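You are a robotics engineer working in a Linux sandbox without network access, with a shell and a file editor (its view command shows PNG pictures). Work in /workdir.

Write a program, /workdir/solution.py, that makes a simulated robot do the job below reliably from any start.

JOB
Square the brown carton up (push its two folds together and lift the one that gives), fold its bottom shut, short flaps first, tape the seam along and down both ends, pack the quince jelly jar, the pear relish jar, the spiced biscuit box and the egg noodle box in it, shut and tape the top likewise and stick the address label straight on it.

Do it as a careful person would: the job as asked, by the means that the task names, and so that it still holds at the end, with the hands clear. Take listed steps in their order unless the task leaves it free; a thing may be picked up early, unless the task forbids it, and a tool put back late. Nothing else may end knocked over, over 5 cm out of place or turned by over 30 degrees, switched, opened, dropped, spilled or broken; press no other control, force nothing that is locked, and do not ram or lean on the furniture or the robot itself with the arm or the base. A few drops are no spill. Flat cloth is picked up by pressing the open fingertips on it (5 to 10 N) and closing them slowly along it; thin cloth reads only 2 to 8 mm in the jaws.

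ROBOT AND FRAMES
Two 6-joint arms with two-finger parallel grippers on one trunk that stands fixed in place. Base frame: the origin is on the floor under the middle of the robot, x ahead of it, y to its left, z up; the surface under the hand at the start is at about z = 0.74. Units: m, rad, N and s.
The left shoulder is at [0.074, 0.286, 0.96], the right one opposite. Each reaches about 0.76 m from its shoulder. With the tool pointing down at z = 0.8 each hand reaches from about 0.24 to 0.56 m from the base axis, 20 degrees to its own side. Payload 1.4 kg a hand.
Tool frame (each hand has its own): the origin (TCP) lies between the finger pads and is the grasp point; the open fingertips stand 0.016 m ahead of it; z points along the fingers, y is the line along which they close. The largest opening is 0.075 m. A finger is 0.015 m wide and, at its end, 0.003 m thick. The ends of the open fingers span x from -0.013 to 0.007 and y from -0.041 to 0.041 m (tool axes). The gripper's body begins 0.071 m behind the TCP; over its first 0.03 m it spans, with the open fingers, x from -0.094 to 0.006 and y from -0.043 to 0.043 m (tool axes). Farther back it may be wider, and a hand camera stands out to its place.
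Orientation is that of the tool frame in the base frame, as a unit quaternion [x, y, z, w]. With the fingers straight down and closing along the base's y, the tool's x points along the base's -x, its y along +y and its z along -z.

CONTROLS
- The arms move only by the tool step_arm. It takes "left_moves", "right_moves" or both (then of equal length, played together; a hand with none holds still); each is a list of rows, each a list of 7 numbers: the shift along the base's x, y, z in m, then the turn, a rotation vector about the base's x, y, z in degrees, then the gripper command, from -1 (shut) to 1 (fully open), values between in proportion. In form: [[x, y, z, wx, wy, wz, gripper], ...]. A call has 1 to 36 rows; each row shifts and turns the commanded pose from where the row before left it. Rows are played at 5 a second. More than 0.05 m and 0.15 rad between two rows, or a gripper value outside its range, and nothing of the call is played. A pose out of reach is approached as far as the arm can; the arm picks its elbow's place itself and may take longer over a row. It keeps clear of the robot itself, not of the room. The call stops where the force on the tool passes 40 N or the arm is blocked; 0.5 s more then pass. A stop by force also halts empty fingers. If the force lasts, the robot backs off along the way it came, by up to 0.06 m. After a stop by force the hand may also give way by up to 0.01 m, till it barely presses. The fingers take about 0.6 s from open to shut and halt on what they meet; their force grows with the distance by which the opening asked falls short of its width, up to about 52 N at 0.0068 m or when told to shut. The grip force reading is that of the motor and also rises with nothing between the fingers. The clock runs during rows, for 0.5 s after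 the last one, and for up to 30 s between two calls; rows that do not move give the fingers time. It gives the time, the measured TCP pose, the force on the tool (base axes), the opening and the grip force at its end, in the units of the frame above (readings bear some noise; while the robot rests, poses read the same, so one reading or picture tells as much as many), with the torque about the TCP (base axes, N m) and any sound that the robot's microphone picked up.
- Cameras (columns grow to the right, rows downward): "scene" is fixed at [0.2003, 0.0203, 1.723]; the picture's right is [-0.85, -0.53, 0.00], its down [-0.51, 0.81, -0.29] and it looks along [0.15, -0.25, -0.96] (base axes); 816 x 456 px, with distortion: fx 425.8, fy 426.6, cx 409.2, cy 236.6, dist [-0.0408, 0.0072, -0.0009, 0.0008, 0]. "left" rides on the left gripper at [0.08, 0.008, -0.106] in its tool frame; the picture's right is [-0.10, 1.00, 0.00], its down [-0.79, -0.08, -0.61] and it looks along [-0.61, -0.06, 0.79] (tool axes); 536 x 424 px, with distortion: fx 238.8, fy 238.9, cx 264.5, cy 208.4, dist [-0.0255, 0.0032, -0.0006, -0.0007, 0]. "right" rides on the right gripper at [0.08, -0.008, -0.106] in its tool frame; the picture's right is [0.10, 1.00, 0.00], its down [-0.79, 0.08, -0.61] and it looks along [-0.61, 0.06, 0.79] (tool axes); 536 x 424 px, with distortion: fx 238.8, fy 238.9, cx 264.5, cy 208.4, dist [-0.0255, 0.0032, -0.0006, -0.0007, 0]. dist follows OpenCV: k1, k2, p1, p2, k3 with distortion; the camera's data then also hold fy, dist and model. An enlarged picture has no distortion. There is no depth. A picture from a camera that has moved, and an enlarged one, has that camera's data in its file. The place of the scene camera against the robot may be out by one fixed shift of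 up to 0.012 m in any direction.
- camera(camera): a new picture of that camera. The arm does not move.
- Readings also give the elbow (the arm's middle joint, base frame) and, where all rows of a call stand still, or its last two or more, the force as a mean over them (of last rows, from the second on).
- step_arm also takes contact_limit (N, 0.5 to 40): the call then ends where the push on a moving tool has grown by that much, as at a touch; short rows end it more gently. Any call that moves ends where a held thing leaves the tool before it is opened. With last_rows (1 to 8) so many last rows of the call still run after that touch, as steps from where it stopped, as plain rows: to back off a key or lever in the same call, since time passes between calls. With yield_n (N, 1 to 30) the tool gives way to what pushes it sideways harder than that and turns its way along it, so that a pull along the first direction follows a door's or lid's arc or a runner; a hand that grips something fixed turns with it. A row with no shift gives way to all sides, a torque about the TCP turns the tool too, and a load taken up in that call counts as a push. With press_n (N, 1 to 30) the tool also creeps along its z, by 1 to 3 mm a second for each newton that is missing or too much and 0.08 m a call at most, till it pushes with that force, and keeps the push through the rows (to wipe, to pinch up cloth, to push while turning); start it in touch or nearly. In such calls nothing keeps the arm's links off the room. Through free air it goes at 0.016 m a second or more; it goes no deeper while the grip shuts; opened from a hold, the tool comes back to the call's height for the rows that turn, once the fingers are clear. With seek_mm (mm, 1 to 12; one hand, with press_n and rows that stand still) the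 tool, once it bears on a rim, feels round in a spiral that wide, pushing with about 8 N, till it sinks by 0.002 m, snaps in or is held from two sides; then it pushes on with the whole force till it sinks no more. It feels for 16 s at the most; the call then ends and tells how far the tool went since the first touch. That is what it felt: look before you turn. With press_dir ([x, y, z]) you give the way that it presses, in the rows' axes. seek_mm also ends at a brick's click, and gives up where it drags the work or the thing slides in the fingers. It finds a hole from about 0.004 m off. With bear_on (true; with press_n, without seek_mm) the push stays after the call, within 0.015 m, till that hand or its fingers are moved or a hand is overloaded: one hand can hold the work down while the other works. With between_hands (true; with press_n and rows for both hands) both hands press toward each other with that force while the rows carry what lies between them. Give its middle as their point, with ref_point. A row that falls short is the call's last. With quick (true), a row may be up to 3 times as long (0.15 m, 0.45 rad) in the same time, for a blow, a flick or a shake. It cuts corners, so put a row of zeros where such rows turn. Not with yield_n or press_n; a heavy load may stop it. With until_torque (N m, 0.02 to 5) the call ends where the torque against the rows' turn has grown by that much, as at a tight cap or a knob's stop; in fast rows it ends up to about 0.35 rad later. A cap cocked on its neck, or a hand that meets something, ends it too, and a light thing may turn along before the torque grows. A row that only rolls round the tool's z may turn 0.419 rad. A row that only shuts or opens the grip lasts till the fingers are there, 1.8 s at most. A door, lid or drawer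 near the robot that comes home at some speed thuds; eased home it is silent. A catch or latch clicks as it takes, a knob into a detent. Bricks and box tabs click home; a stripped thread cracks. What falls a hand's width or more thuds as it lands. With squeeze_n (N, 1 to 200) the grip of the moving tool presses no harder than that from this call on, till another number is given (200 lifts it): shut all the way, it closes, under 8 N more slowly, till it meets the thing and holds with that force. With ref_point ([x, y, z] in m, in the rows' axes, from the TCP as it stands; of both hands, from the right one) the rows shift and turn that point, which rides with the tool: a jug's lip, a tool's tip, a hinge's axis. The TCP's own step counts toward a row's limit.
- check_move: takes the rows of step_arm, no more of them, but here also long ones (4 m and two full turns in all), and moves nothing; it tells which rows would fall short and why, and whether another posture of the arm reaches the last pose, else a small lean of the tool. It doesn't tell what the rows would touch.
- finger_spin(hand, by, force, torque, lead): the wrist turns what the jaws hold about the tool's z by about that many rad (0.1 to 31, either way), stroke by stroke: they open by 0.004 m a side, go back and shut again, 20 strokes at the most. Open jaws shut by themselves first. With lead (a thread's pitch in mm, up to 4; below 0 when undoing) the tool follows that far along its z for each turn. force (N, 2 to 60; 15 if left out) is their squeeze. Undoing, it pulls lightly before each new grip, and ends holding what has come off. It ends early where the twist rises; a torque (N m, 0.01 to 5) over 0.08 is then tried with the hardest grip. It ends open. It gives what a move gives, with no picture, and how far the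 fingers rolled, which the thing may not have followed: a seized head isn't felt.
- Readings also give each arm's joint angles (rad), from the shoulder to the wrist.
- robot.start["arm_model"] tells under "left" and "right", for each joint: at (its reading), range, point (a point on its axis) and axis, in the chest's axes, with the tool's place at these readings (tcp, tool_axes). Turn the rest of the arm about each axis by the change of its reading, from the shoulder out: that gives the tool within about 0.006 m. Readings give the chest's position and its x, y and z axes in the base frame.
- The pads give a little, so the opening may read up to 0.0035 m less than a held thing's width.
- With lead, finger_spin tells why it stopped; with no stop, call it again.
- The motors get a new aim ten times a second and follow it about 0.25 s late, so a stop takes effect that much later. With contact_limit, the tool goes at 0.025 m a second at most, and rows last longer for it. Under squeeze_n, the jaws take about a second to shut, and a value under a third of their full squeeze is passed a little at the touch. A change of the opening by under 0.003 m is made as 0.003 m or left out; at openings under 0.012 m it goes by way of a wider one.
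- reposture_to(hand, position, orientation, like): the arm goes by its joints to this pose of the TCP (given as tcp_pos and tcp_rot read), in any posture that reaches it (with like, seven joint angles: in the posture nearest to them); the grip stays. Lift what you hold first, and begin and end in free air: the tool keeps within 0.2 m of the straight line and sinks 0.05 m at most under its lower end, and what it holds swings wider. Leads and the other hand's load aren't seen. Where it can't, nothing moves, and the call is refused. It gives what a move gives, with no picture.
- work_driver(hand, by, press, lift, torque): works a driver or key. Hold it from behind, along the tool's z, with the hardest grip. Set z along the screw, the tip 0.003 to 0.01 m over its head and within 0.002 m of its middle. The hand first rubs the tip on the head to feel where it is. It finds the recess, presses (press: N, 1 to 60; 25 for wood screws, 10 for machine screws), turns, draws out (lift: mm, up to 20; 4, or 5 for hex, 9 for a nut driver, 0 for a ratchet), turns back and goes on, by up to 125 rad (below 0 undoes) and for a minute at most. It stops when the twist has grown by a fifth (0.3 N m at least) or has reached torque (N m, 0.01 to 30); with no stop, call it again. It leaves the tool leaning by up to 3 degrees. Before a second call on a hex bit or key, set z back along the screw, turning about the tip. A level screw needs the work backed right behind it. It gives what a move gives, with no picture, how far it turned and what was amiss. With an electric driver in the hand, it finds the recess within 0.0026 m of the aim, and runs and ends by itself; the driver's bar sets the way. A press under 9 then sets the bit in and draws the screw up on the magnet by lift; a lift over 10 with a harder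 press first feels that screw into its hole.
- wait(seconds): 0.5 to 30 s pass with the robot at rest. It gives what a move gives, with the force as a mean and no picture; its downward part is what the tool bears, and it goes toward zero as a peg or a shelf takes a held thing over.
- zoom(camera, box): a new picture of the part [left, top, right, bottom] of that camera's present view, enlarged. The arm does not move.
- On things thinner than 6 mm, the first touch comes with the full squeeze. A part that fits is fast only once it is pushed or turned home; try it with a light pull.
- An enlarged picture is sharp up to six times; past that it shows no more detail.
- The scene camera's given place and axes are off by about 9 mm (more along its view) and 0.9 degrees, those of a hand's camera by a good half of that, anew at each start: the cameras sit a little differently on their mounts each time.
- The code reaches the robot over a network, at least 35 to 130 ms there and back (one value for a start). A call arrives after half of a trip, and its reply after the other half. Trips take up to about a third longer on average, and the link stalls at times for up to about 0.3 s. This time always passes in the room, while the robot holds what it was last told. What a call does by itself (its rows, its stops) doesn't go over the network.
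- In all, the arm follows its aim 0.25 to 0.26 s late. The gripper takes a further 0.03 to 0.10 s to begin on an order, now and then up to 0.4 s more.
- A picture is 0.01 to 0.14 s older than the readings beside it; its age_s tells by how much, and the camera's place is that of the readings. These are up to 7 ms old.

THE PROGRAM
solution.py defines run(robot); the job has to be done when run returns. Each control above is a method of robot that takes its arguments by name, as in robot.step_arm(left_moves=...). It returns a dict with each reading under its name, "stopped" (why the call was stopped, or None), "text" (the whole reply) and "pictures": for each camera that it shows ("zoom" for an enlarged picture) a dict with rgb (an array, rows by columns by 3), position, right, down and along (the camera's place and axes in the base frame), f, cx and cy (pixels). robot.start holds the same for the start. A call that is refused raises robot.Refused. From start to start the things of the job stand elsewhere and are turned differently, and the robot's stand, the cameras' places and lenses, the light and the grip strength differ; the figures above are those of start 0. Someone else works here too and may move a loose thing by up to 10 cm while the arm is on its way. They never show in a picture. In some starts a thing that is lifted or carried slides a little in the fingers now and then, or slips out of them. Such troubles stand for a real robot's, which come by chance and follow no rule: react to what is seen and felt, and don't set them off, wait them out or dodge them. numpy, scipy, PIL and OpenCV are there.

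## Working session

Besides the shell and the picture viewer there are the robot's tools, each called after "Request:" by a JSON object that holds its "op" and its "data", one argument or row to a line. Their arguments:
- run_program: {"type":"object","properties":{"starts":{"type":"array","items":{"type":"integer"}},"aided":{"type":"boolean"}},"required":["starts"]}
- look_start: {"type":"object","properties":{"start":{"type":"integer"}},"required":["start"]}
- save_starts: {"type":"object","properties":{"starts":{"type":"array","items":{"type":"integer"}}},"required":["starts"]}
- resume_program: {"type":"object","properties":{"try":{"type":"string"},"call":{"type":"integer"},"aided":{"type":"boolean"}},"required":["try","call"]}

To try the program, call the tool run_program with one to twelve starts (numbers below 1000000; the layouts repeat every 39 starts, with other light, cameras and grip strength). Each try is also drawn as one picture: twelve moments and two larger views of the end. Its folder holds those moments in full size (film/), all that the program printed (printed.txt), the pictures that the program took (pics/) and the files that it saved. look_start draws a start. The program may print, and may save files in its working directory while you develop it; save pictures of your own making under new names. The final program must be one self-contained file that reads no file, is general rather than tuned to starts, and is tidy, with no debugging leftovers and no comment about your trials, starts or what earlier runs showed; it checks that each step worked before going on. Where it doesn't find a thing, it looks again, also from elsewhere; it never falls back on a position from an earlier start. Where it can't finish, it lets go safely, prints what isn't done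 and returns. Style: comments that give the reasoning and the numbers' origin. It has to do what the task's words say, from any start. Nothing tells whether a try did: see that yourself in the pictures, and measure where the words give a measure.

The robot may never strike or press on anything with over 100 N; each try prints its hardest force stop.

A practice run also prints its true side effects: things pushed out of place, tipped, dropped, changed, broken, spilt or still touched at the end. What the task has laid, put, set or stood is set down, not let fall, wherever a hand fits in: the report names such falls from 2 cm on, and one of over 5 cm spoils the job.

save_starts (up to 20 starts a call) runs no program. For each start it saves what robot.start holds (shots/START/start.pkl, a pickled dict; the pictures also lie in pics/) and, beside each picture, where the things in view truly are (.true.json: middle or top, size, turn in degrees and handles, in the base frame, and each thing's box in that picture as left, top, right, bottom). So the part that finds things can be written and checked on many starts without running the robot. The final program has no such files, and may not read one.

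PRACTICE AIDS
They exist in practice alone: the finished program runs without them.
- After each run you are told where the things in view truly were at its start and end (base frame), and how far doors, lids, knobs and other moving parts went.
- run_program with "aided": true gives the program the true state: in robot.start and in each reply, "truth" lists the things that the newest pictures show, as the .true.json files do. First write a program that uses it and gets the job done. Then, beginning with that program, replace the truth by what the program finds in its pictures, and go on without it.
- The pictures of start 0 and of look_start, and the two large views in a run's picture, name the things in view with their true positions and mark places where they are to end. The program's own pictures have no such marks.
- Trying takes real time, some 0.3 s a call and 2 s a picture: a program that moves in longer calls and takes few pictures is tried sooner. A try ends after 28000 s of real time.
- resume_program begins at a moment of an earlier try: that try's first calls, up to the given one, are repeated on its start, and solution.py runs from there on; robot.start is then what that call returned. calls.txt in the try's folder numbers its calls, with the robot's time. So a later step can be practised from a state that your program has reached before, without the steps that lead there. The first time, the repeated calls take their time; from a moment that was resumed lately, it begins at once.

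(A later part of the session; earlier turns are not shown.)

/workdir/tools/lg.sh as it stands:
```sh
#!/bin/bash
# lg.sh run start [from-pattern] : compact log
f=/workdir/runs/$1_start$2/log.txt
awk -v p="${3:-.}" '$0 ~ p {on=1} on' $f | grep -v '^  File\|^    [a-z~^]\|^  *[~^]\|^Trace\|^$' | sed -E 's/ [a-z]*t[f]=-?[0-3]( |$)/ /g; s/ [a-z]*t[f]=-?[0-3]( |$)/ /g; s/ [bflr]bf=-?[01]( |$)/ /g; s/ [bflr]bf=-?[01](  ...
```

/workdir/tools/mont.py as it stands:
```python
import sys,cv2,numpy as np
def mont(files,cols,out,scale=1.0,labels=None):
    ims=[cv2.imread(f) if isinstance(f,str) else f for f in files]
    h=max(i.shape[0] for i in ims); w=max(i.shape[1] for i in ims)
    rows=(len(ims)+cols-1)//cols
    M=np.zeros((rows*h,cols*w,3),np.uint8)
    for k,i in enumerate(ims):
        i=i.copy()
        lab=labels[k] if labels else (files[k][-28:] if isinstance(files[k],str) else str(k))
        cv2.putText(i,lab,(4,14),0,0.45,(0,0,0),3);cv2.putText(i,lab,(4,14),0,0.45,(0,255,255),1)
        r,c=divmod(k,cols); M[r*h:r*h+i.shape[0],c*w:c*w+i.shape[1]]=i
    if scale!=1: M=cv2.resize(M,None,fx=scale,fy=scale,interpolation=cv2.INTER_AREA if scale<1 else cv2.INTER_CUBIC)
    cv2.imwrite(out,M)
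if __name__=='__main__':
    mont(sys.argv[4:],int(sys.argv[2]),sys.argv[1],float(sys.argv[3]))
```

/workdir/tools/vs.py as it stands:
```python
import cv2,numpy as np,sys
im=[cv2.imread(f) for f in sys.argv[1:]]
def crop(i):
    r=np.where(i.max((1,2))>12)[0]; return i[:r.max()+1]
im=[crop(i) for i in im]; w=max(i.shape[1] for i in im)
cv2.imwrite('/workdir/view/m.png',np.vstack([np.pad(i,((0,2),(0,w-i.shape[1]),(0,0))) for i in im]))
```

Request:
{"op": "run_program", "data": {
  "starts": [0,16,9],
  "aided": true
}}

```text
start 0: the program ran to its end; ended at 462 s after 282 calls; force stops 0; side effects: parcel gun is still touched; picture: runs/046_start0/film.png
truly, at the start (base frame, m): brown carton middle [0.398, -0.234, 0.742], turned -84.0 degrees; quince jelly jar middle [0.303, 0.07, 0.782], turned -88.0 degrees; brown carton inside top [0.354, -0.238, 0.811], turned -84.0 degrees; pear relish jar middle [0.306, -0.026, 0.782], turned -88.0 degrees; spiced biscuit box middle [0.388, 0.077, 0.776], turned -88.0 degrees; egg noodle box middle [0.391, -0.033, 0.781], turned -88.0 degrees; address label middle [0.509, 0.029, 0.823], turned -88.0 degrees; brown carton left bottom flap middle [0.315, -0.215, 0.748], turned to 0.0 degrees (shut 90.0, open 0.0); brown carton front bottom flap middle [0.314, -0.243, 0.742], turned to 0.0 degrees (shut 90.0, open 0.0); brown carton left wall middle [0.395, -0.206, 0.748], turned to 2.0 degrees (shut 90.0, open 0.0); parts board middle [0.434, 0.026, 0.744], turned -88.0 degrees; brown carton back bottom flap middle [0.328, -0.377, 0.75], turned to 0.0 degrees (shut 90.0, open 0.0); brown carton back wall middle [0.413, -0.368, 0.75], turned to 178.0 degrees (shut 90.0, open 0.0); brown carton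 left top flap middle [0.476, -0.198, 0.748], turned to 0.0 degrees (shut 90.0, open 0.0); brown carton front top flap middle [0.483, -0.225, 0.742], turned to 0.0 degrees (shut 90.0, open 0.0); label feeder middle [0.535, 0.029, 0.785], turned -88.0 degrees
truly, at the end (base frame, m): brown carton middle [0.365, -0.227, 0.859], turned -87.0 degrees; quince jelly jar middle [0.303, 0.071, 0.782], turned -88.0 degrees; pear relish jar middle [0.306, -0.025, 0.782], turned -88.0 degrees; spiced biscuit box middle [0.388, 0.078, 0.776], turned -88.0 degrees; egg noodle box middle [0.391, -0.032, 0.781], turned -88.0 degrees; address label middle [0.509, 0.03, 0.823], turned -88.0 degrees; blue tape gun middle [0.427, -0.184, 1.17], turned -83.0 degrees; brown carton left bottom flap middle [0.431, -0.158, 0.906], turned to 89.9 degrees (shut 90.0, open 0.0); brown carton back bottom flap middle [0.469, -0.216, 0.91], turned to 90.1 degrees (shut 90.0, open 0.0); brown carton front bottom flap middle [0.399, -0.225, 0.909], turned to 90.2 degrees (shut 90.0, open 0.0); brown carton right bottom flap middle [0.437, -0.283, 0.906], turned to 89.9 degrees (shut 90.0, open 0.0); brown carton left wall middle [0.428, -0.124, 0.859], turned to 91.9 degrees (shut 90.0, open 0.0); brown carton back wall middle [0.503, -0.214, 0.859], turned to 88.1 degrees (shut 90.0, open 0.0); brown carton right wall middle [0.44, -0.317, 0.859], turned to 91.9 degrees (shut 90.0, open 0.0); brown carton left top flap middle [0.428, -0.124, 0.778], turned to 0.0 degrees (shut 90.0, open 0.0); brown carton front top flap middle [0.366, -0.227, 0.774], turned to 1.6 degrees (shut 90.0, open 0.0)
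truly, parts that move: brown carton left bottom flap turns from 90 (shut) to 0 (open) degrees: 0 at the start, 0 to 97.3 on the way, 89.9 at the end; brown carton front bottom flap turns from 90 (shut) to 0 (open) degrees: 0 at the start, -1.9 to 90.3 on the way, 90.2 at the end; brown carton left wall turns from 90 (shut) to 0 (open) degrees: 2 at the start, 2 to 135 on the way, 91.9 at the end; brown carton back bottom flap turns from 90 (shut) to 0 (open) degrees: 0 at the start, -4.3 to 90.1 on the way, 90.1 at the end; brown carton back wall turns from 90 (shut) to 0 (open) degrees: 178 at the start, 45 to 178 on the way, 88.1 at the end; brown carton left top flap turns from 90 (shut) to 0 (open) degrees: 0 at the start, 0 to 0.1 on the way, 0 at the end; brown carton front top flap turns from 90 (shut) to 0 (open) degrees: 0 at the start, -1.1 to 2 on the way, 1.6 at the end; brown carton back top flap turns from 90 (shut) to 0 (open) degrees: 0 at the start, -0.4 to 2.3 on the way, -0.3 at the end
FAILED in seam Trouble('the tape does not hold the flaps') call 281 t=461

start 16: the program ran to its end; ended at 372 s after 211 calls; force stops 0; side effects: parcel front bottom is still touched; picture: runs/046_start16/film.png
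truly, at the start (base frame, m): brown carton middle [0.532, -0.255, 0.742], turned -81.0 degrees; quince jelly jar middle [0.396, 0.017, 0.782], turned -90.0 degrees; brown carton inside top [0.488, -0.262, 0.811], turned -81.0 degrees; pear relish jar middle [0.396, -0.079, 0.782], turned -90.0 degrees; spiced biscuit box middle [0.481, 0.021, 0.776], turned -90.0 degrees; egg noodle box middle [0.481, -0.089, 0.781], turned -90.0 degrees; address label middle [0.601, -0.031, 0.823], turned -90.0 degrees; brown carton left bottom flap middle [0.448, -0.24, 0.748], turned to 0.0 degrees (shut 90.0, open 0.0); brown carton front bottom flap middle [0.448, -0.268, 0.742], turned to 0.0 degrees (shut 90.0, open 0.0); brown carton back bottom flap middle [0.468, -0.401, 0.75], turned to 0.0 degrees (shut 90.0, open 0.0); brown carton left wall middle [0.528, -0.228, 0.748], turned to 2.0 degrees (shut 90.0, open 0.0); brown carton back wall middle [0.552, -0.389, 0.75], turned to 178.0 degrees (shut 90.0, open 0.0); brown carton left top flap middle [0.608, -0.216, 0.748], turned to 0.0 degrees (shut 90.0, open 0.0); brown carton front top flap middle [0.616, -0.242, 0.742], turned to 0.0 degrees (shut 90.0, open 0.0); brown carton back top flap middle [0.636, -0.376, 0.75], turned to 0.0 degrees (shut 90.0, open 0.0); parts board middle [0.526, -0.031, 0.744], turned -90.0 degrees
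truly, at the end (base frame, m): brown carton middle [0.355, -0.227, 0.868], turned -107.0 degrees; quince jelly jar middle [0.396, 0.019, 0.782], turned -90.0 degrees; brown carton inside top [0.425, -0.248, 0.906], turned -107.0 degrees; pear relish jar middle [0.396, -0.077, 0.782], turned -90.0 degrees; spiced biscuit box middle [0.481, 0.023, 0.776], turned -90.0 degrees; address label middle [0.601, -0.029, 0.823], turned -90.0 degrees; brown carton right bottom flap middle [0.406, -0.304, 0.904], turned to 96.8 degrees (shut 90.0, open 0.0); brown carton right wall middle [0.394, -0.337, 0.862], turned to 92.8 degrees (shut 90.0, open 0.0); brown carton left bottom flap middle [0.448, -0.183, 0.922], turned to 66.6 degrees (shut 90.0, open 0.0); brown carton front bottom flap middle [0.37, -0.232, 0.951], turned to 14.5 degrees (shut 90.0, open 0.0); brown carton back bottom flap middle [0.497, -0.263, 0.94], turned to -1.4 degrees (shut 90.0, open 0.0); brown carton left wall middle [0.45, -0.151, 0.862], turned to 92.8 degrees (shut 90.0, open 0.0); brown carton back wall middle [0.489, -0.26, 0.855], turned to 87.2 degrees (shut 90.0, open 0.0); brown carton right top flap middle [0.387, -0.334, 0.781], turned to -0.0 degrees (shut 90.0, open 0.0); brown carton front top flap middle [0.347, -0.225, 0.784], turned to 0.5 degrees (shut 90.0, open 0.0); brown carton back top flap middle [0.473, -0.256, 0.772], turned to 14.2 degrees (shut 90.0, open 0.0)
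truly, parts that move: brown carton left bottom flap turns from 90 (shut) to 0 (open) degrees: 0 at the start, 0 to 89 on the way, 66.6 at the end; brown carton front bottom flap turns from 90 (shut) to 0 (open) degrees: 0 at the start, -3 to 14.5 on the way, 14.5 at the end; brown carton back bottom flap turns from 90 (shut) to 0 (open) degrees: 0 at the start, -4.5 to 12.2 on the way, -1.4 at the end; brown carton left wall turns from 90 (shut) to 0 (open) degrees: 2 at the start, 2 to 135 on the way, 92.8 at the end; brown carton back wall turns from 90 (shut) to 0 (open) degrees: 178 at the start, 45 to 178 on the way, 87.2 at the end; brown carton left top flap turns from 90 (shut) to 0 (open) degrees: 0 at the start, 0 to 1 on the way, 0.3 at the end; brown carton front top flap turns from 90 (shut) to 0 (open) degrees: 0 at the start, -1.7 to 1.4 on the way, 0.5 at the end; brown carton back top flap turns from 90 (shut) to 0 (open) degrees: 0 at the start, 0 to 14.8 on the way, 14.2 at the end
FAILED in longs Trouble('the carton is not to be seen') call 210 t=370

start 9: the program ran to its end; ended at 491 s after 324 calls; force stops 0; side effects: parcel gun is still touched; picture: runs/046_start9/film.png
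truly, at the start (base frame, m): brown carton middle [0.477, -0.168, 0.742], turned -112.0 degrees; quince jelly jar middle [0.353, 0.123, 0.782], turned -86.0 degrees; brown carton inside top [0.435, -0.151, 0.811], turned -112.0 degrees; pear relish jar middle [0.36, 0.027, 0.782], turned -86.0 degrees; spiced biscuit box middle [0.437, 0.133, 0.776], turned -86.0 degrees; egg noodle box middle [0.446, 0.024, 0.781], turned -86.0 degrees; address label middle [0.561, 0.091, 0.823], turned -86.0 degrees; brown carton front bottom flap middle [0.398, -0.136, 0.742], turned to 0.0 degrees (shut 90.0, open 0.0); brown carton left bottom flap middle [0.412, -0.112, 0.748], turned to 0.0 degrees (shut 90.0, open 0.0); brown carton back bottom flap middle [0.347, -0.261, 0.75], turned to 0.0 degrees (shut 90.0, open 0.0); brown carton right bottom flap middle [0.341, -0.288, 0.744], turned to -0.0 degrees (shut 90.0, open 0.0); brown carton left wall middle [0.487, -0.143, 0.748], turned to 2.0 degrees (shut 90.0, open 0.0); parts board middle [0.486, 0.085, 0.744], turned -86.0 degrees; brown carton back wall middle [0.426, -0.293, 0.75], turned to 178.0 degrees (shut 90.0, open 0.0); label feeder middle [0.587, 0.093, 0.785], turned -86.0 degrees; brown carton left top flap middle [0.562, -0.173, 0.748], turned to 0.0 degrees (shut 90.0, open 0.0)
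truly, at the end (base frame, m): brown carton middle [0.362, -0.179, 0.859], turned -90.0 degrees; quince jelly jar middle [0.353, 0.124, 0.782], turned -86.0 degrees; brown carton inside top [0.431, -0.179, 0.904], turned -90.0 degrees; pear relish jar middle [0.36, 0.029, 0.782], turned -86.0 degrees; spiced biscuit box middle [0.437, 0.135, 0.776], turned -86.0 degrees; egg noodle box middle [0.446, 0.025, 0.781], turned -86.0 degrees; address label middle [0.561, 0.092, 0.823], turned -86.0 degrees; blue tape gun middle [0.43, -0.147, 1.173], turned -89.0 degrees; brown carton left bottom flap middle [0.43, -0.118, 0.906], turned to 90.0 degrees (shut 90.0, open 0.0); brown carton front bottom flap middle [0.396, -0.179, 0.909], turned to 90.3 degrees (shut 90.0, open 0.0); brown carton back bottom flap middle [0.466, -0.183, 0.909], turned to 90.3 degrees (shut 90.0, open 0.0); brown carton right bottom flap middle [0.432, -0.243, 0.906], turned to 90.0 degrees (shut 90.0, open 0.0); brown carton left wall middle [0.431, -0.084, 0.859], turned to 88.4 degrees (shut 90.0, open 0.0); brown carton back wall middle [0.5, -0.182, 0.859], turned to 91.6 degrees (shut 90.0, open 0.0); brown carton right wall middle [0.431, -0.278, 0.859], turned to 88.4 degrees (shut 90.0, open 0.0); brown carton front top flap middle [0.363, -0.179, 0.774], turned to 1.6 degrees (shut 90.0, open 0.0)
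truly, parts that move: brown carton front bottom flap turns from 90 (shut) to 0 (open) degrees: 0 at the start, -2.4 to 90.3 on the way, 90.3 at the end; brown carton left bottom flap turns from 90 (shut) to 0 (open) degrees: 0 at the start, 0 to 93.9 on the way, 90 at the end; brown carton back bottom flap turns from 90 (shut) to 0 (open) degrees: 0 at the start, -2.7 to 90.3 on the way, 90.3 at the end; brown carton right bottom flap turns from 90 (shut) to 0 (open) degrees: -0 at the start, -4.8 to 93.7 on the way, 90 at the end; brown carton left wall turns from 90 (shut) to 0 (open) degrees: 2 at the start, 2 to 135 on the way, 88.4 at the end; brown carton back wall turns from 90 (shut) to 0 (open) degrees: 178 at the start, 45 to 178 on the way, 91.6 at the end; brown carton left top flap turns from 90 (shut) to 0 (open) degrees: 0 at the start, 0 to 0 on the way, -0 at the end; brown carton front top flap turns from 90 (shut) to 0 (open) degrees: 0 at the start, -0.6 to 2.2 on the way, 1.6 at the end
FAILED in seam Trouble('the tape does not hold the flaps') call 323 t=491
```

```bash
cd /workdir; W=200 tools/lg.sh 046 0 'ck shorts' | tail -32; echo; W=200 tools/lg.sh 046 16 'ck square'; ls runs/046_start0/ | tail -12
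```

```text
[181 329s] NOTE folded l: F=[0.3 -0.1 -3.3] err=[-2. 0. 2.] w=0.0028 r: F=[-0.2 -0.6 -3.7] err=[0. 4. -1.] w=0.0750 C=[0.364, -0.232, 0.859] yaw=-88 tilt=90 fbf=73 lbf=95 lw=92
[190 337s] SEE q=0.52 n=3 d=[5. 7.] p=[0.428 -0.223 0.91 ] yaw=-87.3 skew=-2.3 folds=[94, 95, 88, 2] | C=[0.368, -0.227, 0.859] yaw=-87 tilt=90 fbf=90 lbf=90 lw=92 rbf=90 <press_longs:1824>
[190 337s] choose l 1.04 #8/20 az=-87 tilt=80 x=[0. 0.2 -1. ] 0.0s <take_flap:1622>
[194 342s] SEE q=0.56 n=3 d=[1. 1.] p=[0.428 -0.222 0.91 ] yaw=-87.5 skew=-2.3 folds=[94, 95, 88, 1] | C=[0.368, -0.227, 0.859] yaw=-87 tilt=90 fbf=90 lbf=90 lw=92 rbf=90 <carton_moved:1429>
[199 351s] NOTE pinch l: F=[0. -0.1 0.5] err=[2. -0. -0.] w=0.0028 r: F=[0.8 -0.5 -9. ] err=[-4. 1. -0.] w=0.0000 C=[0.368, -0.227, 0.859] yaw=-87 tilt=90 bbf=2 fbf=90 lbf=90 lw=92 rbf=90
[201 356s] NOTE folded l: F=[-1.6 2.2 -2.4] err=[1. -1. 2.] w=0.0028 r: F=[0.8 -0.6 -9.1] err=[-3. 2. 0.] w=0.0000 C=[0.367, -0.227, 0.859] yaw=-87 tilt=90 bbf=75 fbf=90 lbf=90 lw=92 rbf=90
[207 361s] SEE q=0.56 n=3 d=[0. 2.] p=[0.429 -0.221 0.91 ] yaw=-86.7 skew=-2.3 folds=[94, 95, 88, 36] | C=[0.368, -0.227, 0.859] yaw=-87 tilt=90 bbf=37 fbf=90 lbf=90 lw=92 rbf=90 <press_longs:1827>
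[207 361s] choose l 1.34 #1/4 az=-87 tilt=55 x=[-0. 0.6 -0.8] 0.0s <hold_longs:1854>
[214 373s] NOTE held l: F=[-1.2 1.4 -7. ] err=[7. -4. 4.] w=0.0384 r: F=[0.7 -0.7 -8.9] err=[-3. 2. 0.] w=0.0000 C=[0.367, -0.227, 0.859] yaw=-87 tilt=90 bbf=88 fbf=90 lbf=90 lw=92 rbf=90
[218 374s] APART [0.72, 0.6, 0.57, 0.49]
[218 374s] == ck longs
[221 374s] FIND the tape gun q=0.56 [0.426 -0.589 -1.45 ] moved [1. 4. -4.] <take_gun:1938>
[221 374s] choose r 1.40 #19/180 az=0 tilt=0 x=[-1. 0. 0.] 0.1s <shift_gun:1927>
[225 380s] FIND the tape gun q=0.53 [0.425 -0.592 1.859] moved [-2. -3. 3.] <pick_up:1870>
[232 388s] NOTE grip l: F=[-1. 1.7 -7. ] err=[6. -5. 4.] w=0.0384 r: F=[0.3 0.2 0.9] err=[-2. 1. -3.] w=0.0218 C=[0.365, -0.227, 0.859] yaw=-87 tilt=90 bbf=87 fbf=90 lbf=90 lw=92 rbf=90
[242 401s] NOTE down l: F=[-1.1 1.7 -7.1] err=[6. -5. 5.] w=0.0384 r: F=[-0.6 -0.2 0.4] err=[2. -2. 2.] w=0.0218 C=[0.365, -0.227, 0.859] yaw=-87 tilt=90 bbf=87 fbf=90 lbf=90 lw=92 rbf=90
[248 412s] FIND the tape gun q=0.53 [0.345 -0.621 33.277] moved [4. -2. -2.] <pick_up:1870>
[259 424s] NOTE grip l: F=[-1.1 2.1 -6.7] err=[4. -6. 4.] w=0.0384 r: F=[0.2 -0.2 -1.2] err=[0. -1. 1.] w=0.0218 C=[0.365, -0.227, 0.859] yaw=-87 tilt=90 bbf=88 fbf=90 lbf=90 lw=92 rbf=90
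[261 427s] == ck gun
[266 436s] HELD q=0.44 n=3 slid=[4.2 0.8 0.4] +-[1. 1. 0.7] w=0.0218 F=[0.7 -0.2 -0.9] <_held:2413>
[268 436s] SEE q=0.72 n=2 d=[-0. -1.] p=[0.425 -0.222 0.91 ] yaw=-86.4 skew=-2.3 folds=[90, 90, 90, 90] | C=[0.365, -0.227, 0.859] yaw=-87 tilt=90 bbf=88 fbf=90 lbf=90 lw=92 rbf=90 <bring_gun:1984>
[273 444s] SOUND rip, rip <roll:1974 tape_seam:1999>
[273 444s] ROLL [0.04 0.012 60. 0. -8. ] [0.045 -0.004 0.009] [0. 0.5 -8.2]
[277 457s] SOUND rip, rip, rip <roll:1974 tape_seam:2004>
[277 457s] ROLL [-0.089 0.012 45. 0. -7. ] [-0.089 -0.003 0.009] [0.5 0.6 -6.6]
[278 459s] ROLL [-0.089 0.032 45. 0. 0. ] [-0.091 -0. 0.034] [0.8 0.8 -1.1]
[279 461s] SOUND snap <cut:1991 tape_seam:2005>
[280 461s] NOTE seam l: F=[0. 0.1 0.5] err=[-2. -1. -1.] w=0.0384 r: F=[1.9 -0.2 -1.1] err=[-3. -2. 10.] w=0.0218 C=[0.365, -0.227, 0.859] yaw=-87 tilt=90 bbf=90 fbf=90 lbf=90 lw=92 rbf=90
[281 461s] APART [0.77, 0.56, 0.79, 0.58]
[281 461s] Traceback (most recent call last):
sol.Trouble: the tape does not hold the flaps
[282 461s] NOTE failed l: F=[0. 0.1 0.5] err=[-2. -1. -1.] w=0.0384 r: F=[1.9 -0.2 -1.1] err=[-3. -2. 10.] w=0.0218 C=[0.365, -0.227, 0.859] yaw=-87 tilt=90 bbf=90 fbf=90 lbf=90 lw=92 rbf=90

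[150 285s] == ck square
[152 289s] NOTE prefold l: F=[-0.2 -0.3 0.8] err=[1. 1. -1.] w=0.0398 r: F=[0.4 -0.9 -4.2] err=[1. 2. -0.] w=0.0031 C=[0.354, -0.288, 0.859] yaw=-92 tilt=90 lw=90 rbf=55
[157 294s] SEE q=0.51 n=2 d=[-3. 3.] p=[0.417 -0.281 0.91 ] yaw=-90.2 skew=-0.0 folds=[0, 25, -1, 1] | C=[0.352, -0.289, 0.859] yaw=-91 tilt=90 lw=90 rbf=26 <start_fold:1745>
[157 294s] choose r 0.18 #12/30 az=-0 tilt=10 x=[-1. 0. -0.2] 0.0s s3:touch8 0.002, s3:touch10 0.012, s3:touch9 0.015 <take_flap:1622>
[160 299s] SEE q=0.48 n=2 d=[-0. 0.] p=[0.417 -0.281 0.91 ] yaw=-89.8 skew=-0.0 folds=[5, 25, -1, 1] | C=[0.352, -0.289, 0.859] yaw=-91 tilt=90 lw=90 rbf=26 <carton_moved:1429>
[166 307s] NOTE pinch l: F=[-0.1 -0.4 1.6] err=[0. 1. -2.] w=0.0398 r: F=[0.1 -0.1 -0.8] err=[-0. -0. 2.] w=0.0029 C=[0.352, -0.29, 0.859] yaw=-90 tilt=90 lbf=4 lw=90 rbf=26
[168 311s] NOTE prefold l: F=[-0.1 -0.4 1.6] err=[0. 1. -2.] w=0.0398 r: F=[-0. 1.1 -5. ] err=[-0. -1. 2.] w=0.0029 C=[0.352, -0.291, 0.859] yaw=-90 tilt=90 lbf=56 lw=89 rbf=26
[173 317s] SEE q=0.52 n=2 d=[2. -1.] p=[0.419 -0.281 0.91 ] yaw=-87.7 skew=1.5 folds=[25, 25, -1, 1] | C=[0.354, -0.29, 0.859] yaw=-89 tilt=90 lbf=26 lw=88 rbf=26 <start_fold:1745>
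[173 317s] == ck pre
[173 317s] choose r 1.02 #0/1 az=2 tilt=24 x=[-0.9 -0. -0.4] 0.0s <press_shorts:1778>
[173 317s] choose l 0.84 #66/144 az=-88 tilt=70 x=[-0. 0.3 -0.9] 0.2s s2:mate 0.010, s1:mate 0.010, s2:touch0 0.017 <press_shorts:1781>
[178 330s] SEE q=0.44 n=3 d=[1. 2.] p=[0.42 -0.279 0.91 ] yaw=-87.1 skew=1.5 folds=[28, 23, -1, 1] | C=[0.354, -0.29, 0.859] yaw=-89 tilt=90 lbf=26 lw=88 rbf=26 <carton_moved:1429>
[180 335s] NOTE shorts l: F=[0.4 -2.1 -4.3] err=[4. 0. 12.] w=0.0000 r: F=[1.6 1.9 -7.2] err=[5. -8. 13.] w=0.0743 C=[0.361, -0.295, 0.859] yaw=-88 tilt=90 bbf=-2 btf=6 fbf=-2 lbf=75 lw=93 rbf=76
[188 340s] SEE q=0.61 n=3 d=[-0. 9.] p=[0.42 -0.27 0.91] yaw=-87.9 skew=-1.5 folds=[82, 85, -1, 1] | C=[0.354, -0.282, 0.859] yaw=-88 tilt=90 bbf=-2 fbf=-2 lbf=84 lw=92 rbf=95 <press_shorts:1800>
[188 340s] == ck shorts
[188 340s] choose l 1.01 #9/20 az=-88 tilt=80 x=[0. 0.2 -1. ] 0.0s <take_flap:1622>
[192 345s] SEE q=0.56 n=3 d=[2. 2.] p=[0.422 -0.268 0.91 ] yaw=-87.0 skew=-1.5 folds=[82, 85, -2, 1] | C=[0.354, -0.282, 0.859] yaw=-88 tilt=90 bbf=-2 fbf=-2 lbf=84 lw=92 rbf=95 <carton_moved:1429>
[199 355s] NOTE pinch l: F=[-0.4 1.9 1. ] err=[-1. -2. 0.] w=0.0029 r: F=[0.2 -0.2 -4. ] err=[-3. 1. -1.] w=0.0749 C=[0.354, -0.282, 0.859] yaw=-88 tilt=90 bbf=-2 fbf=-3 lbf=83 lw=92 rbf=95
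[201 360s] NOTE folded l: F=[1.1 -4.7 -10.1] err=[4. 3. 55.] w=0.0178 r: F=[-2. -0.8 -2.9] err=[11. 3. 3.] w=0.0749 C=[0.366, -0.263, 0.88] yaw=-100 tilt=100 bbf=-2 btf=7 fbf=13 lbf=64 lw=93 rbf=98
[210 370s] SEE q=0.29 n=3 d=[-10. 39.] p=[0.422 -0.268 0.91 ] yaw=-87.0 skew=-1.5 folds=[82, 85, 90, 1] | C=[0.355, -0.227, 0.869] yaw=-107 tilt=95 fbf=14 lbf=66 lw=93 rbf=97 <press_longs:1824>
[210 370s] Traceback (most recent call last):
sol.Trouble: the carton is not to be seen
[211 370s] NOTE failed l: F=[1.6 0.5 -6.7] err=[-7. -6. 44.] w=0.0191 r: F=[0.9 -2.2 -9.3] err=[-5. 12. 1.] w=0.0000 C=[0.355, -0.227, 0.868] yaw=-107 tilt=95 fbf=14 lbf=67 lw=93 rbf=97
k0214_held.jpg
k0232_grip.jpg
k0242_down.jpg
k0259_grip.jpg
k0266_held.jpg
k0268_fit.jpg
k0280_seam.jpg
k0282_failed.jpg
log.txt
pics
printed.txt
solution.py
```

```bash
cd /workdir; ls runs/046_start16/*.jpg | tail -9; python3 tools/mont.py view/m.png 3 0.5 runs/046_start16/k0180_shorts.jpg runs/046_start16/k0199_pinch.jpg runs/046_start16/k0201_folded.jpg; cp view/m.png view/a.png; python3 tools/vs.py view/a.png runs/046_start16/k0178_fit.jpg runs/046_start16/k0188_fit.jpg; for s in 0 9; do grep -h 'NOTE shorts\|press_shorts' runs/046_start$s/log.txt | cut -c1-260; done; grep -h 'NOTE shorts\|press_shorts:.*>' runs/04[45]_start*/log.txt | grep -v choose | cut -c1-250 | sed -E 's/ +/ /g'
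```

```text
runs/046_start16/k0173_fit.jpg
runs/046_start16/k0178_fit.jpg
runs/046_start16/k0180_shorts.jpg
runs/046_start16/k0188_fit.jpg
runs/046_start16/k0192_fit.jpg
runs/046_start16/k0199_pinch.jpg
runs/046_start16/k0201_folded.jpg
runs/046_start16/k0210_fit.jpg
runs/046_start16/k0211_failed.jpg
[153 287s] choose r 1.01 #0/1 az=2 tilt=24 x=[-0.9 -0.  -0.4] 0.0s  <press_shorts:1778>
[153 287s] choose l 0.83 #66/144 az=-88 tilt=70 x=[-0.   0.3 -0.9] 0.3s s2:mate 0.010, s1:mate 0.010, s2:touch0 0.017 <press_shorts:1781>
[160 305s] NOTE shorts  l: F=[ 0.1 -0.2 -2.5] err=[ 0. -1.  3.] w=0.0000 r: F=[ 0.1  1.5 -2.9] err=[-2. -8.  3.] w=0.0748  C=[0.363, -0.242, 0.859] yaw=-86 tilt=90 bbf=1 btf=2 bw=88 fbf=-1 ftf=0 lbf=92 ltf=0 lw=92 rbf=90
[168 310s] SEE q=0.61 n=3 d=[-0.  4.] p=[ 0.422 -0.23   0.91 ] yaw=-86.8 skew=-2.3 folds=[94, 95, -1, 2] |  C=[0.362, -0.236, 0.859] yaw=-86 tilt=90 bbf=1 btf=1 bw=88 fbf=-1 ftf=0 lbf=97 lw=92 rbf=98 rw=92 <press_shorts:1800>
[196 318s] choose r 1.00 #0/1 az=-0 tilt=24 x=[-0.9  0.  -0.4] 0.0s  <press_shorts:1778>
[196 318s] choose l 1.01 #66/144 az=-90 tilt=70 x=[ 0.   0.3 -0.9] 0.2s  <press_shorts:1781>
[203 335s] NOTE shorts  l: F=[-0.  -0.7 -2.8] err=[2. 1. 2.] w=0.0000 r: F=[ 0.9  1.  -4.7] err=[ 1. -3.  5.] w=0.0728  C=[0.363, -0.183, 0.859] yaw=-89 tilt=90 bbf=1 btf=2 bw=92 fbf=-1 lbf=89 ltf=-0 lw=88 rbf=88 rw=88
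[211 340s] SEE q=0.65 n=3 d=[-1. -1.] p=[ 0.428 -0.188  0.91 ] yaw=-90.4 skew=1.7 folds=[86, 91, 0, 1] |  C=[0.362, -0.183, 0.859] yaw=-89 tilt=90 bbf=1 btf=2 bw=92 fbf=-1 ftf=0 lbf=94 lw=88 rbf=93 rw=88 <press_shorts:1800>
[188 340s] NOTE shorts l: F=[ 0.2 -1.1 -3.1] err=[1. 1. 5.] w=0.0000 r: F=[ 1. 2.3 -5.3] err=[ 2. -11. 6.] w=0.0744 C=[0.362, -0.243, 0.859] yaw=-87 tilt=90 bbf=1 btf=2 bw=88 fbf=1 ftf=-0 lbf=88 ltf=0 lw=92 rbf=86
[196 346s] SEE q=0.63 n=3 d=[-1. 8.] p=[ 0.418 -0.231 0.91 ] yaw=-87.5 skew=-2.4 folds=[92, 93, 1, 1] | C=[0.361, -0.234, 0.859] yaw=-87 tilt=90 bbf=1 btf=1 bw=88 fbf=1 ftf=-0 lbf=93 ltf=0 lw=92 rbf=98 <press_shorts:1744>
[191 341s] NOTE shorts l: F=[-0. -0.1 -3.1] err=[1. 0. 3.] w=0.0007 r: F=[ 1. 1.7 -5. ] err=[ 1. -8. 7.] w=0.0743 C=[0.362, -0.29, 0.859] yaw=-91 tilt=90 bbf=1 btf=1 bw=91 fbf=-1 lbf=83 ltf=-1 lw=89 rbf=81 rw=89
[199 346s] SEE q=0.61 n=3 d=[-0. 7.] p=[ 0.427 -0.278 0.91 ] yaw=-90.1 skew=1.0 folds=[91, 93, -1, 2] | C=[0.361, -0.284, 0.859] yaw=-91 tilt=90 bbf=1 btf=1 bw=91 fbf=-1 ftf=0 lbf=88 lw=89 rbf=91 rtf=-0 <press_shorts:1744>
[168 300s] NOTE shorts l: F=[-0.7 0.3 -2.8] err=[3. 0. 4.] w=0.0000 r: F=[ 1. 0.7 -4.7] err=[-0. -2. 6.] w=0.0750 C=[0.36, -0.133, 0.859] yaw=-87 tilt=90 bbf=1 btf=2 bw=91 fbf=-2 lbf=84 ltf=-0 lw=89 rbf=84 rw=89
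[175 304s] SEE q=0.64 n=3 d=[ 1. -3.] p=[ 0.427 -0.118 0.91 ] yaw=-84.5 skew=1.6 folds=[92, 98, 2, 1] | C=[0.36, -0.133, 0.859] yaw=-87 tilt=90 bbf=1 btf=2 bw=91 fbf=-2 ftf=-0 lbf=91 lw=89 rbf=91 rw=89 <press_shorts:1744>
[169 312s] NOTE shorts l: F=[ 0.1 -0.7 -3.7] err=[ 2. -1. 10.] w=0.0000 r: F=[ 1.5 2.6 -6.4] err=[ 2. -12. 8.] w=0.0744 C=[0.364, -0.238, 0.859] yaw=-85 tilt=90 bbf=1 btf=2 bw=89 fbf=1 ftf=0 lbf=81 ltf=0 lw=91 rbf=84
[177 318s] SEE q=0.64 n=3 d=[ 0. 11.] p=[ 0.421 -0.22 0.91 ] yaw=-85.4 skew=-1.1 folds=[84, 95, 2, 2] | C=[0.362, -0.225, 0.859] yaw=-85 tilt=90 bbf=1 btf=1 bw=89 fbf=1 ftf=0 lbf=86 ltf=0 lw=91 rbf=98 <press_shorts:1782>
[180 333s] NOTE shorts l: F=[-0.4 0.4 -2.7] err=[ 3. -1. 5.] w=0.0000 r: F=[ 1.2 2.4 -5.5] err=[ 1. -12. 8.] w=0.0743 C=[0.353, -0.295, 0.859] yaw=-88 tilt=90 bbf=1 btf=2 bw=88 fbf=1 lbf=83 ltf=-1 lw=92 rbf=80 rw=92
[187 337s] SEE q=0.60 n=3 d=[4. 9.] p=[ 0.418 -0.268 0.91 ] yaw=-84.2 skew=0.4 folds=[90, 93, 3, 5] | C=[0.353, -0.283, 0.859] yaw=-87 tilt=90 bbf=1 btf=1 bw=88 fbf=1 ftf=-0 lbf=89 lw=92 rbf=92 rw=92 <press_shorts:1782>
```

View /workdir/view/m.png

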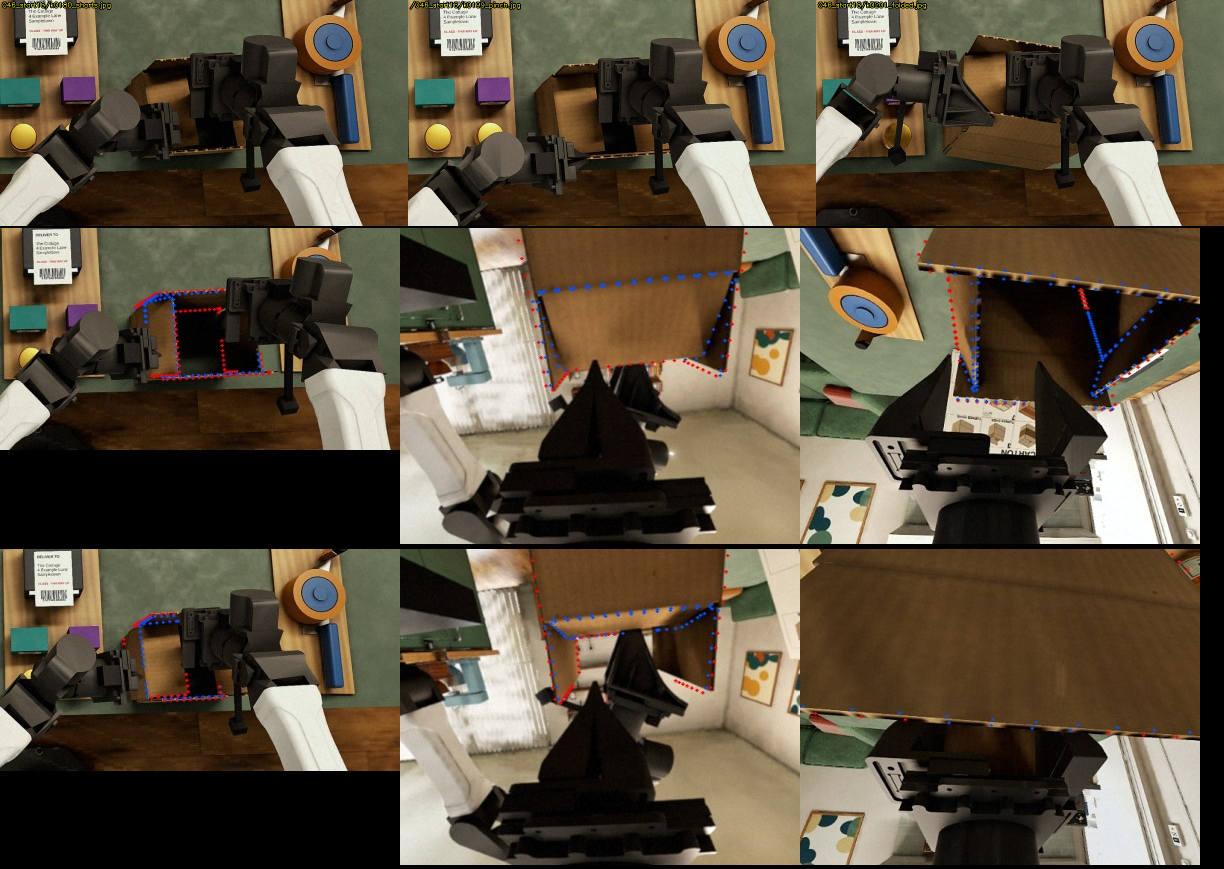

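```bash
cd /workdir; for n in 18 31 23 25 6 11; do echo "== $n"; grep -h 'choose . -\|choose . 0\.[0-4]\|WHY\|^relay\|^spot\|FAIL' /tmp/dv/$n.txt | grep -v median | cut -c1-190; done
```

```text
== 18
choose r 0.09 #12/30 az=0 tilt=10 x=[-1.  -0.  -0.2] 0.0s s3:touch8 0.001, s1:J4 0.12, s3:touch9 0.014 <take_flap:1622>
FAIL [18] left hand cannot reach [] lay_over:2146 line:252 solve:244
== 31
choose r -0.34 #27/30 az=-44 tilt=30 x=[-0.6  0.6 -0.5] 0.0s s8:touch9 -0.004, s8:touch8 0.014, s6:touch9 0.015 <take_flap:1622>
choose r 0.09 #2/30 az=0 tilt=10 x=[-1.  -0.  -0.2] 0.0s s3:touch8 0.001, s1:J4 0.01, s3:touch9 0.005 <take_flap:1622>
spot [0.35 0.  ] 0.019 [1.4 1.4 1.4 1.4 1.4 1.4 1.4]
relay a jar 1.0 ('left', array([ 0.  ,  0.26, -0.97]))
spot [0.35 0.  ] 0.019 [1.  1.  1.1 1.1 1.4 1.3 1. ]
relay the noodle box 1.0 ('left', array([-0.26,  0.  , -0.97]))
spot [0.35 0.  ] 0.019 [1.4 1.4 1.4 1.4 1.4 1.4 1.4]
relay a jar 1.0 ('left', array([ 0.  ,  0.26, -0.97]))
spot [0.35 0.  ] 0.019 [1.1 1.4 1.3 0.5 1.1 1.  1.1]
relay the biscuit box 1.0 ('left', array([ 0.5 , -0.  , -0.87]))
== 23
choose r 0.09 #12/30 az=0 tilt=10 x=[-1.  -0.  -0.2] 0.0s s3:touch8 0.001, s3:touch10 0.014, s3:touch9 0.015 <take_flap:1622>
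choose l -0.52 #17/20 az=-90 tilt=70 x=[-0.   0.3 -0.9] 0.0s s3:white -0.006, s3:black -0.005, s3:touch7 0.001 <take_flap:1622>
== 25
choose r 0.09 #22/30 az=0 tilt=10 x=[-1.  -0.  -0.2] 0.0s s3:touch8 0.001, s3:touch10 0.004, s1:J4 0.08 <take_flap:1622>
spot [ 0.36 -0.03] 0.036 [1.2 1.2 1.3 1.4 1.4 1.4 1.2]
relay the noodle box 1.0 ('left', array([ 0.,  0., -1.]))
spot [ 0.36 -0.03] 0.036 [1.4 1.4 1.4 1.4 1.4 1.4 1.4]
relay a jar 1.0 ('left', array([ 0.  ,  0.26, -0.97]))
spot [ 0.36 -0.03] 0.036 [1.4 1.4 1.3 1.1 1.2 1.3 1.4]
relay the biscuit box 0.05 ('left', array([ 0.5 , -0.  , -0.87]))
== 6
choose r 0.09 #12/30 az=0 tilt=10 x=[-1.  -0.  -0.2] 0.0s s3:touch8 0.001, s1:J4 0.10, s3:touch9 0.014 <take_flap:1622>
spot [ 0.4  -0.06] 0.021 [1.2 1.  0.7 0.8 0.9 1.1 1.2]
relay the biscuit box 0.08 ('left', array([-0.26,  0.  , -0.97]))
spot [ 0.4  -0.06] 0.021 [1.  1.  1.  1.2 1.  1.  1. ]
relay the noodle box 1.0 ('left', array([-0.  , -0.26, -0.97]))
spot [ 0.4  -0.06] 0.021 [1.2 1.2 1.2 1.2 1.2 1.2 1.2]
relay a jar 1.0 ('left', array([-0.66, -0.38, -0.64]))
spot [ 0.4  -0.06] 0.021 [1.2 1.2 1.2 1.2 1.2 1.2 1.2]
relay a jar 1.0 ('left', array([-0.45, -0.45, -0.77]))
choose l -0.17 #17/20 az=-90 tilt=70 x=[-0.   0.3 -0.9] 0.0s s3:white -0.002, s3:black -0.001, s3:touch7 0.001 <take_flap:1622>
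== 11
  WHY s0:touch5 -0.016, s0:touch7 -0.012, s1:chest -0.011 <pin_lower_flap:1514>
  WHY s0:touch5 -0.015, s0:touch7 -0.013, s0:touch3 -0.010 <pin_lower_flap:1514>
  WHY s0:touch7 -0.014, s0:touch5 -0.013, s0:touch3 -0.005 <pin_lower_flap:1514>
FAIL [11] left hand has no room to work open_carton:1572 push_folds:1552 pin_lower_flap:1514 :2391 choose:1291
```

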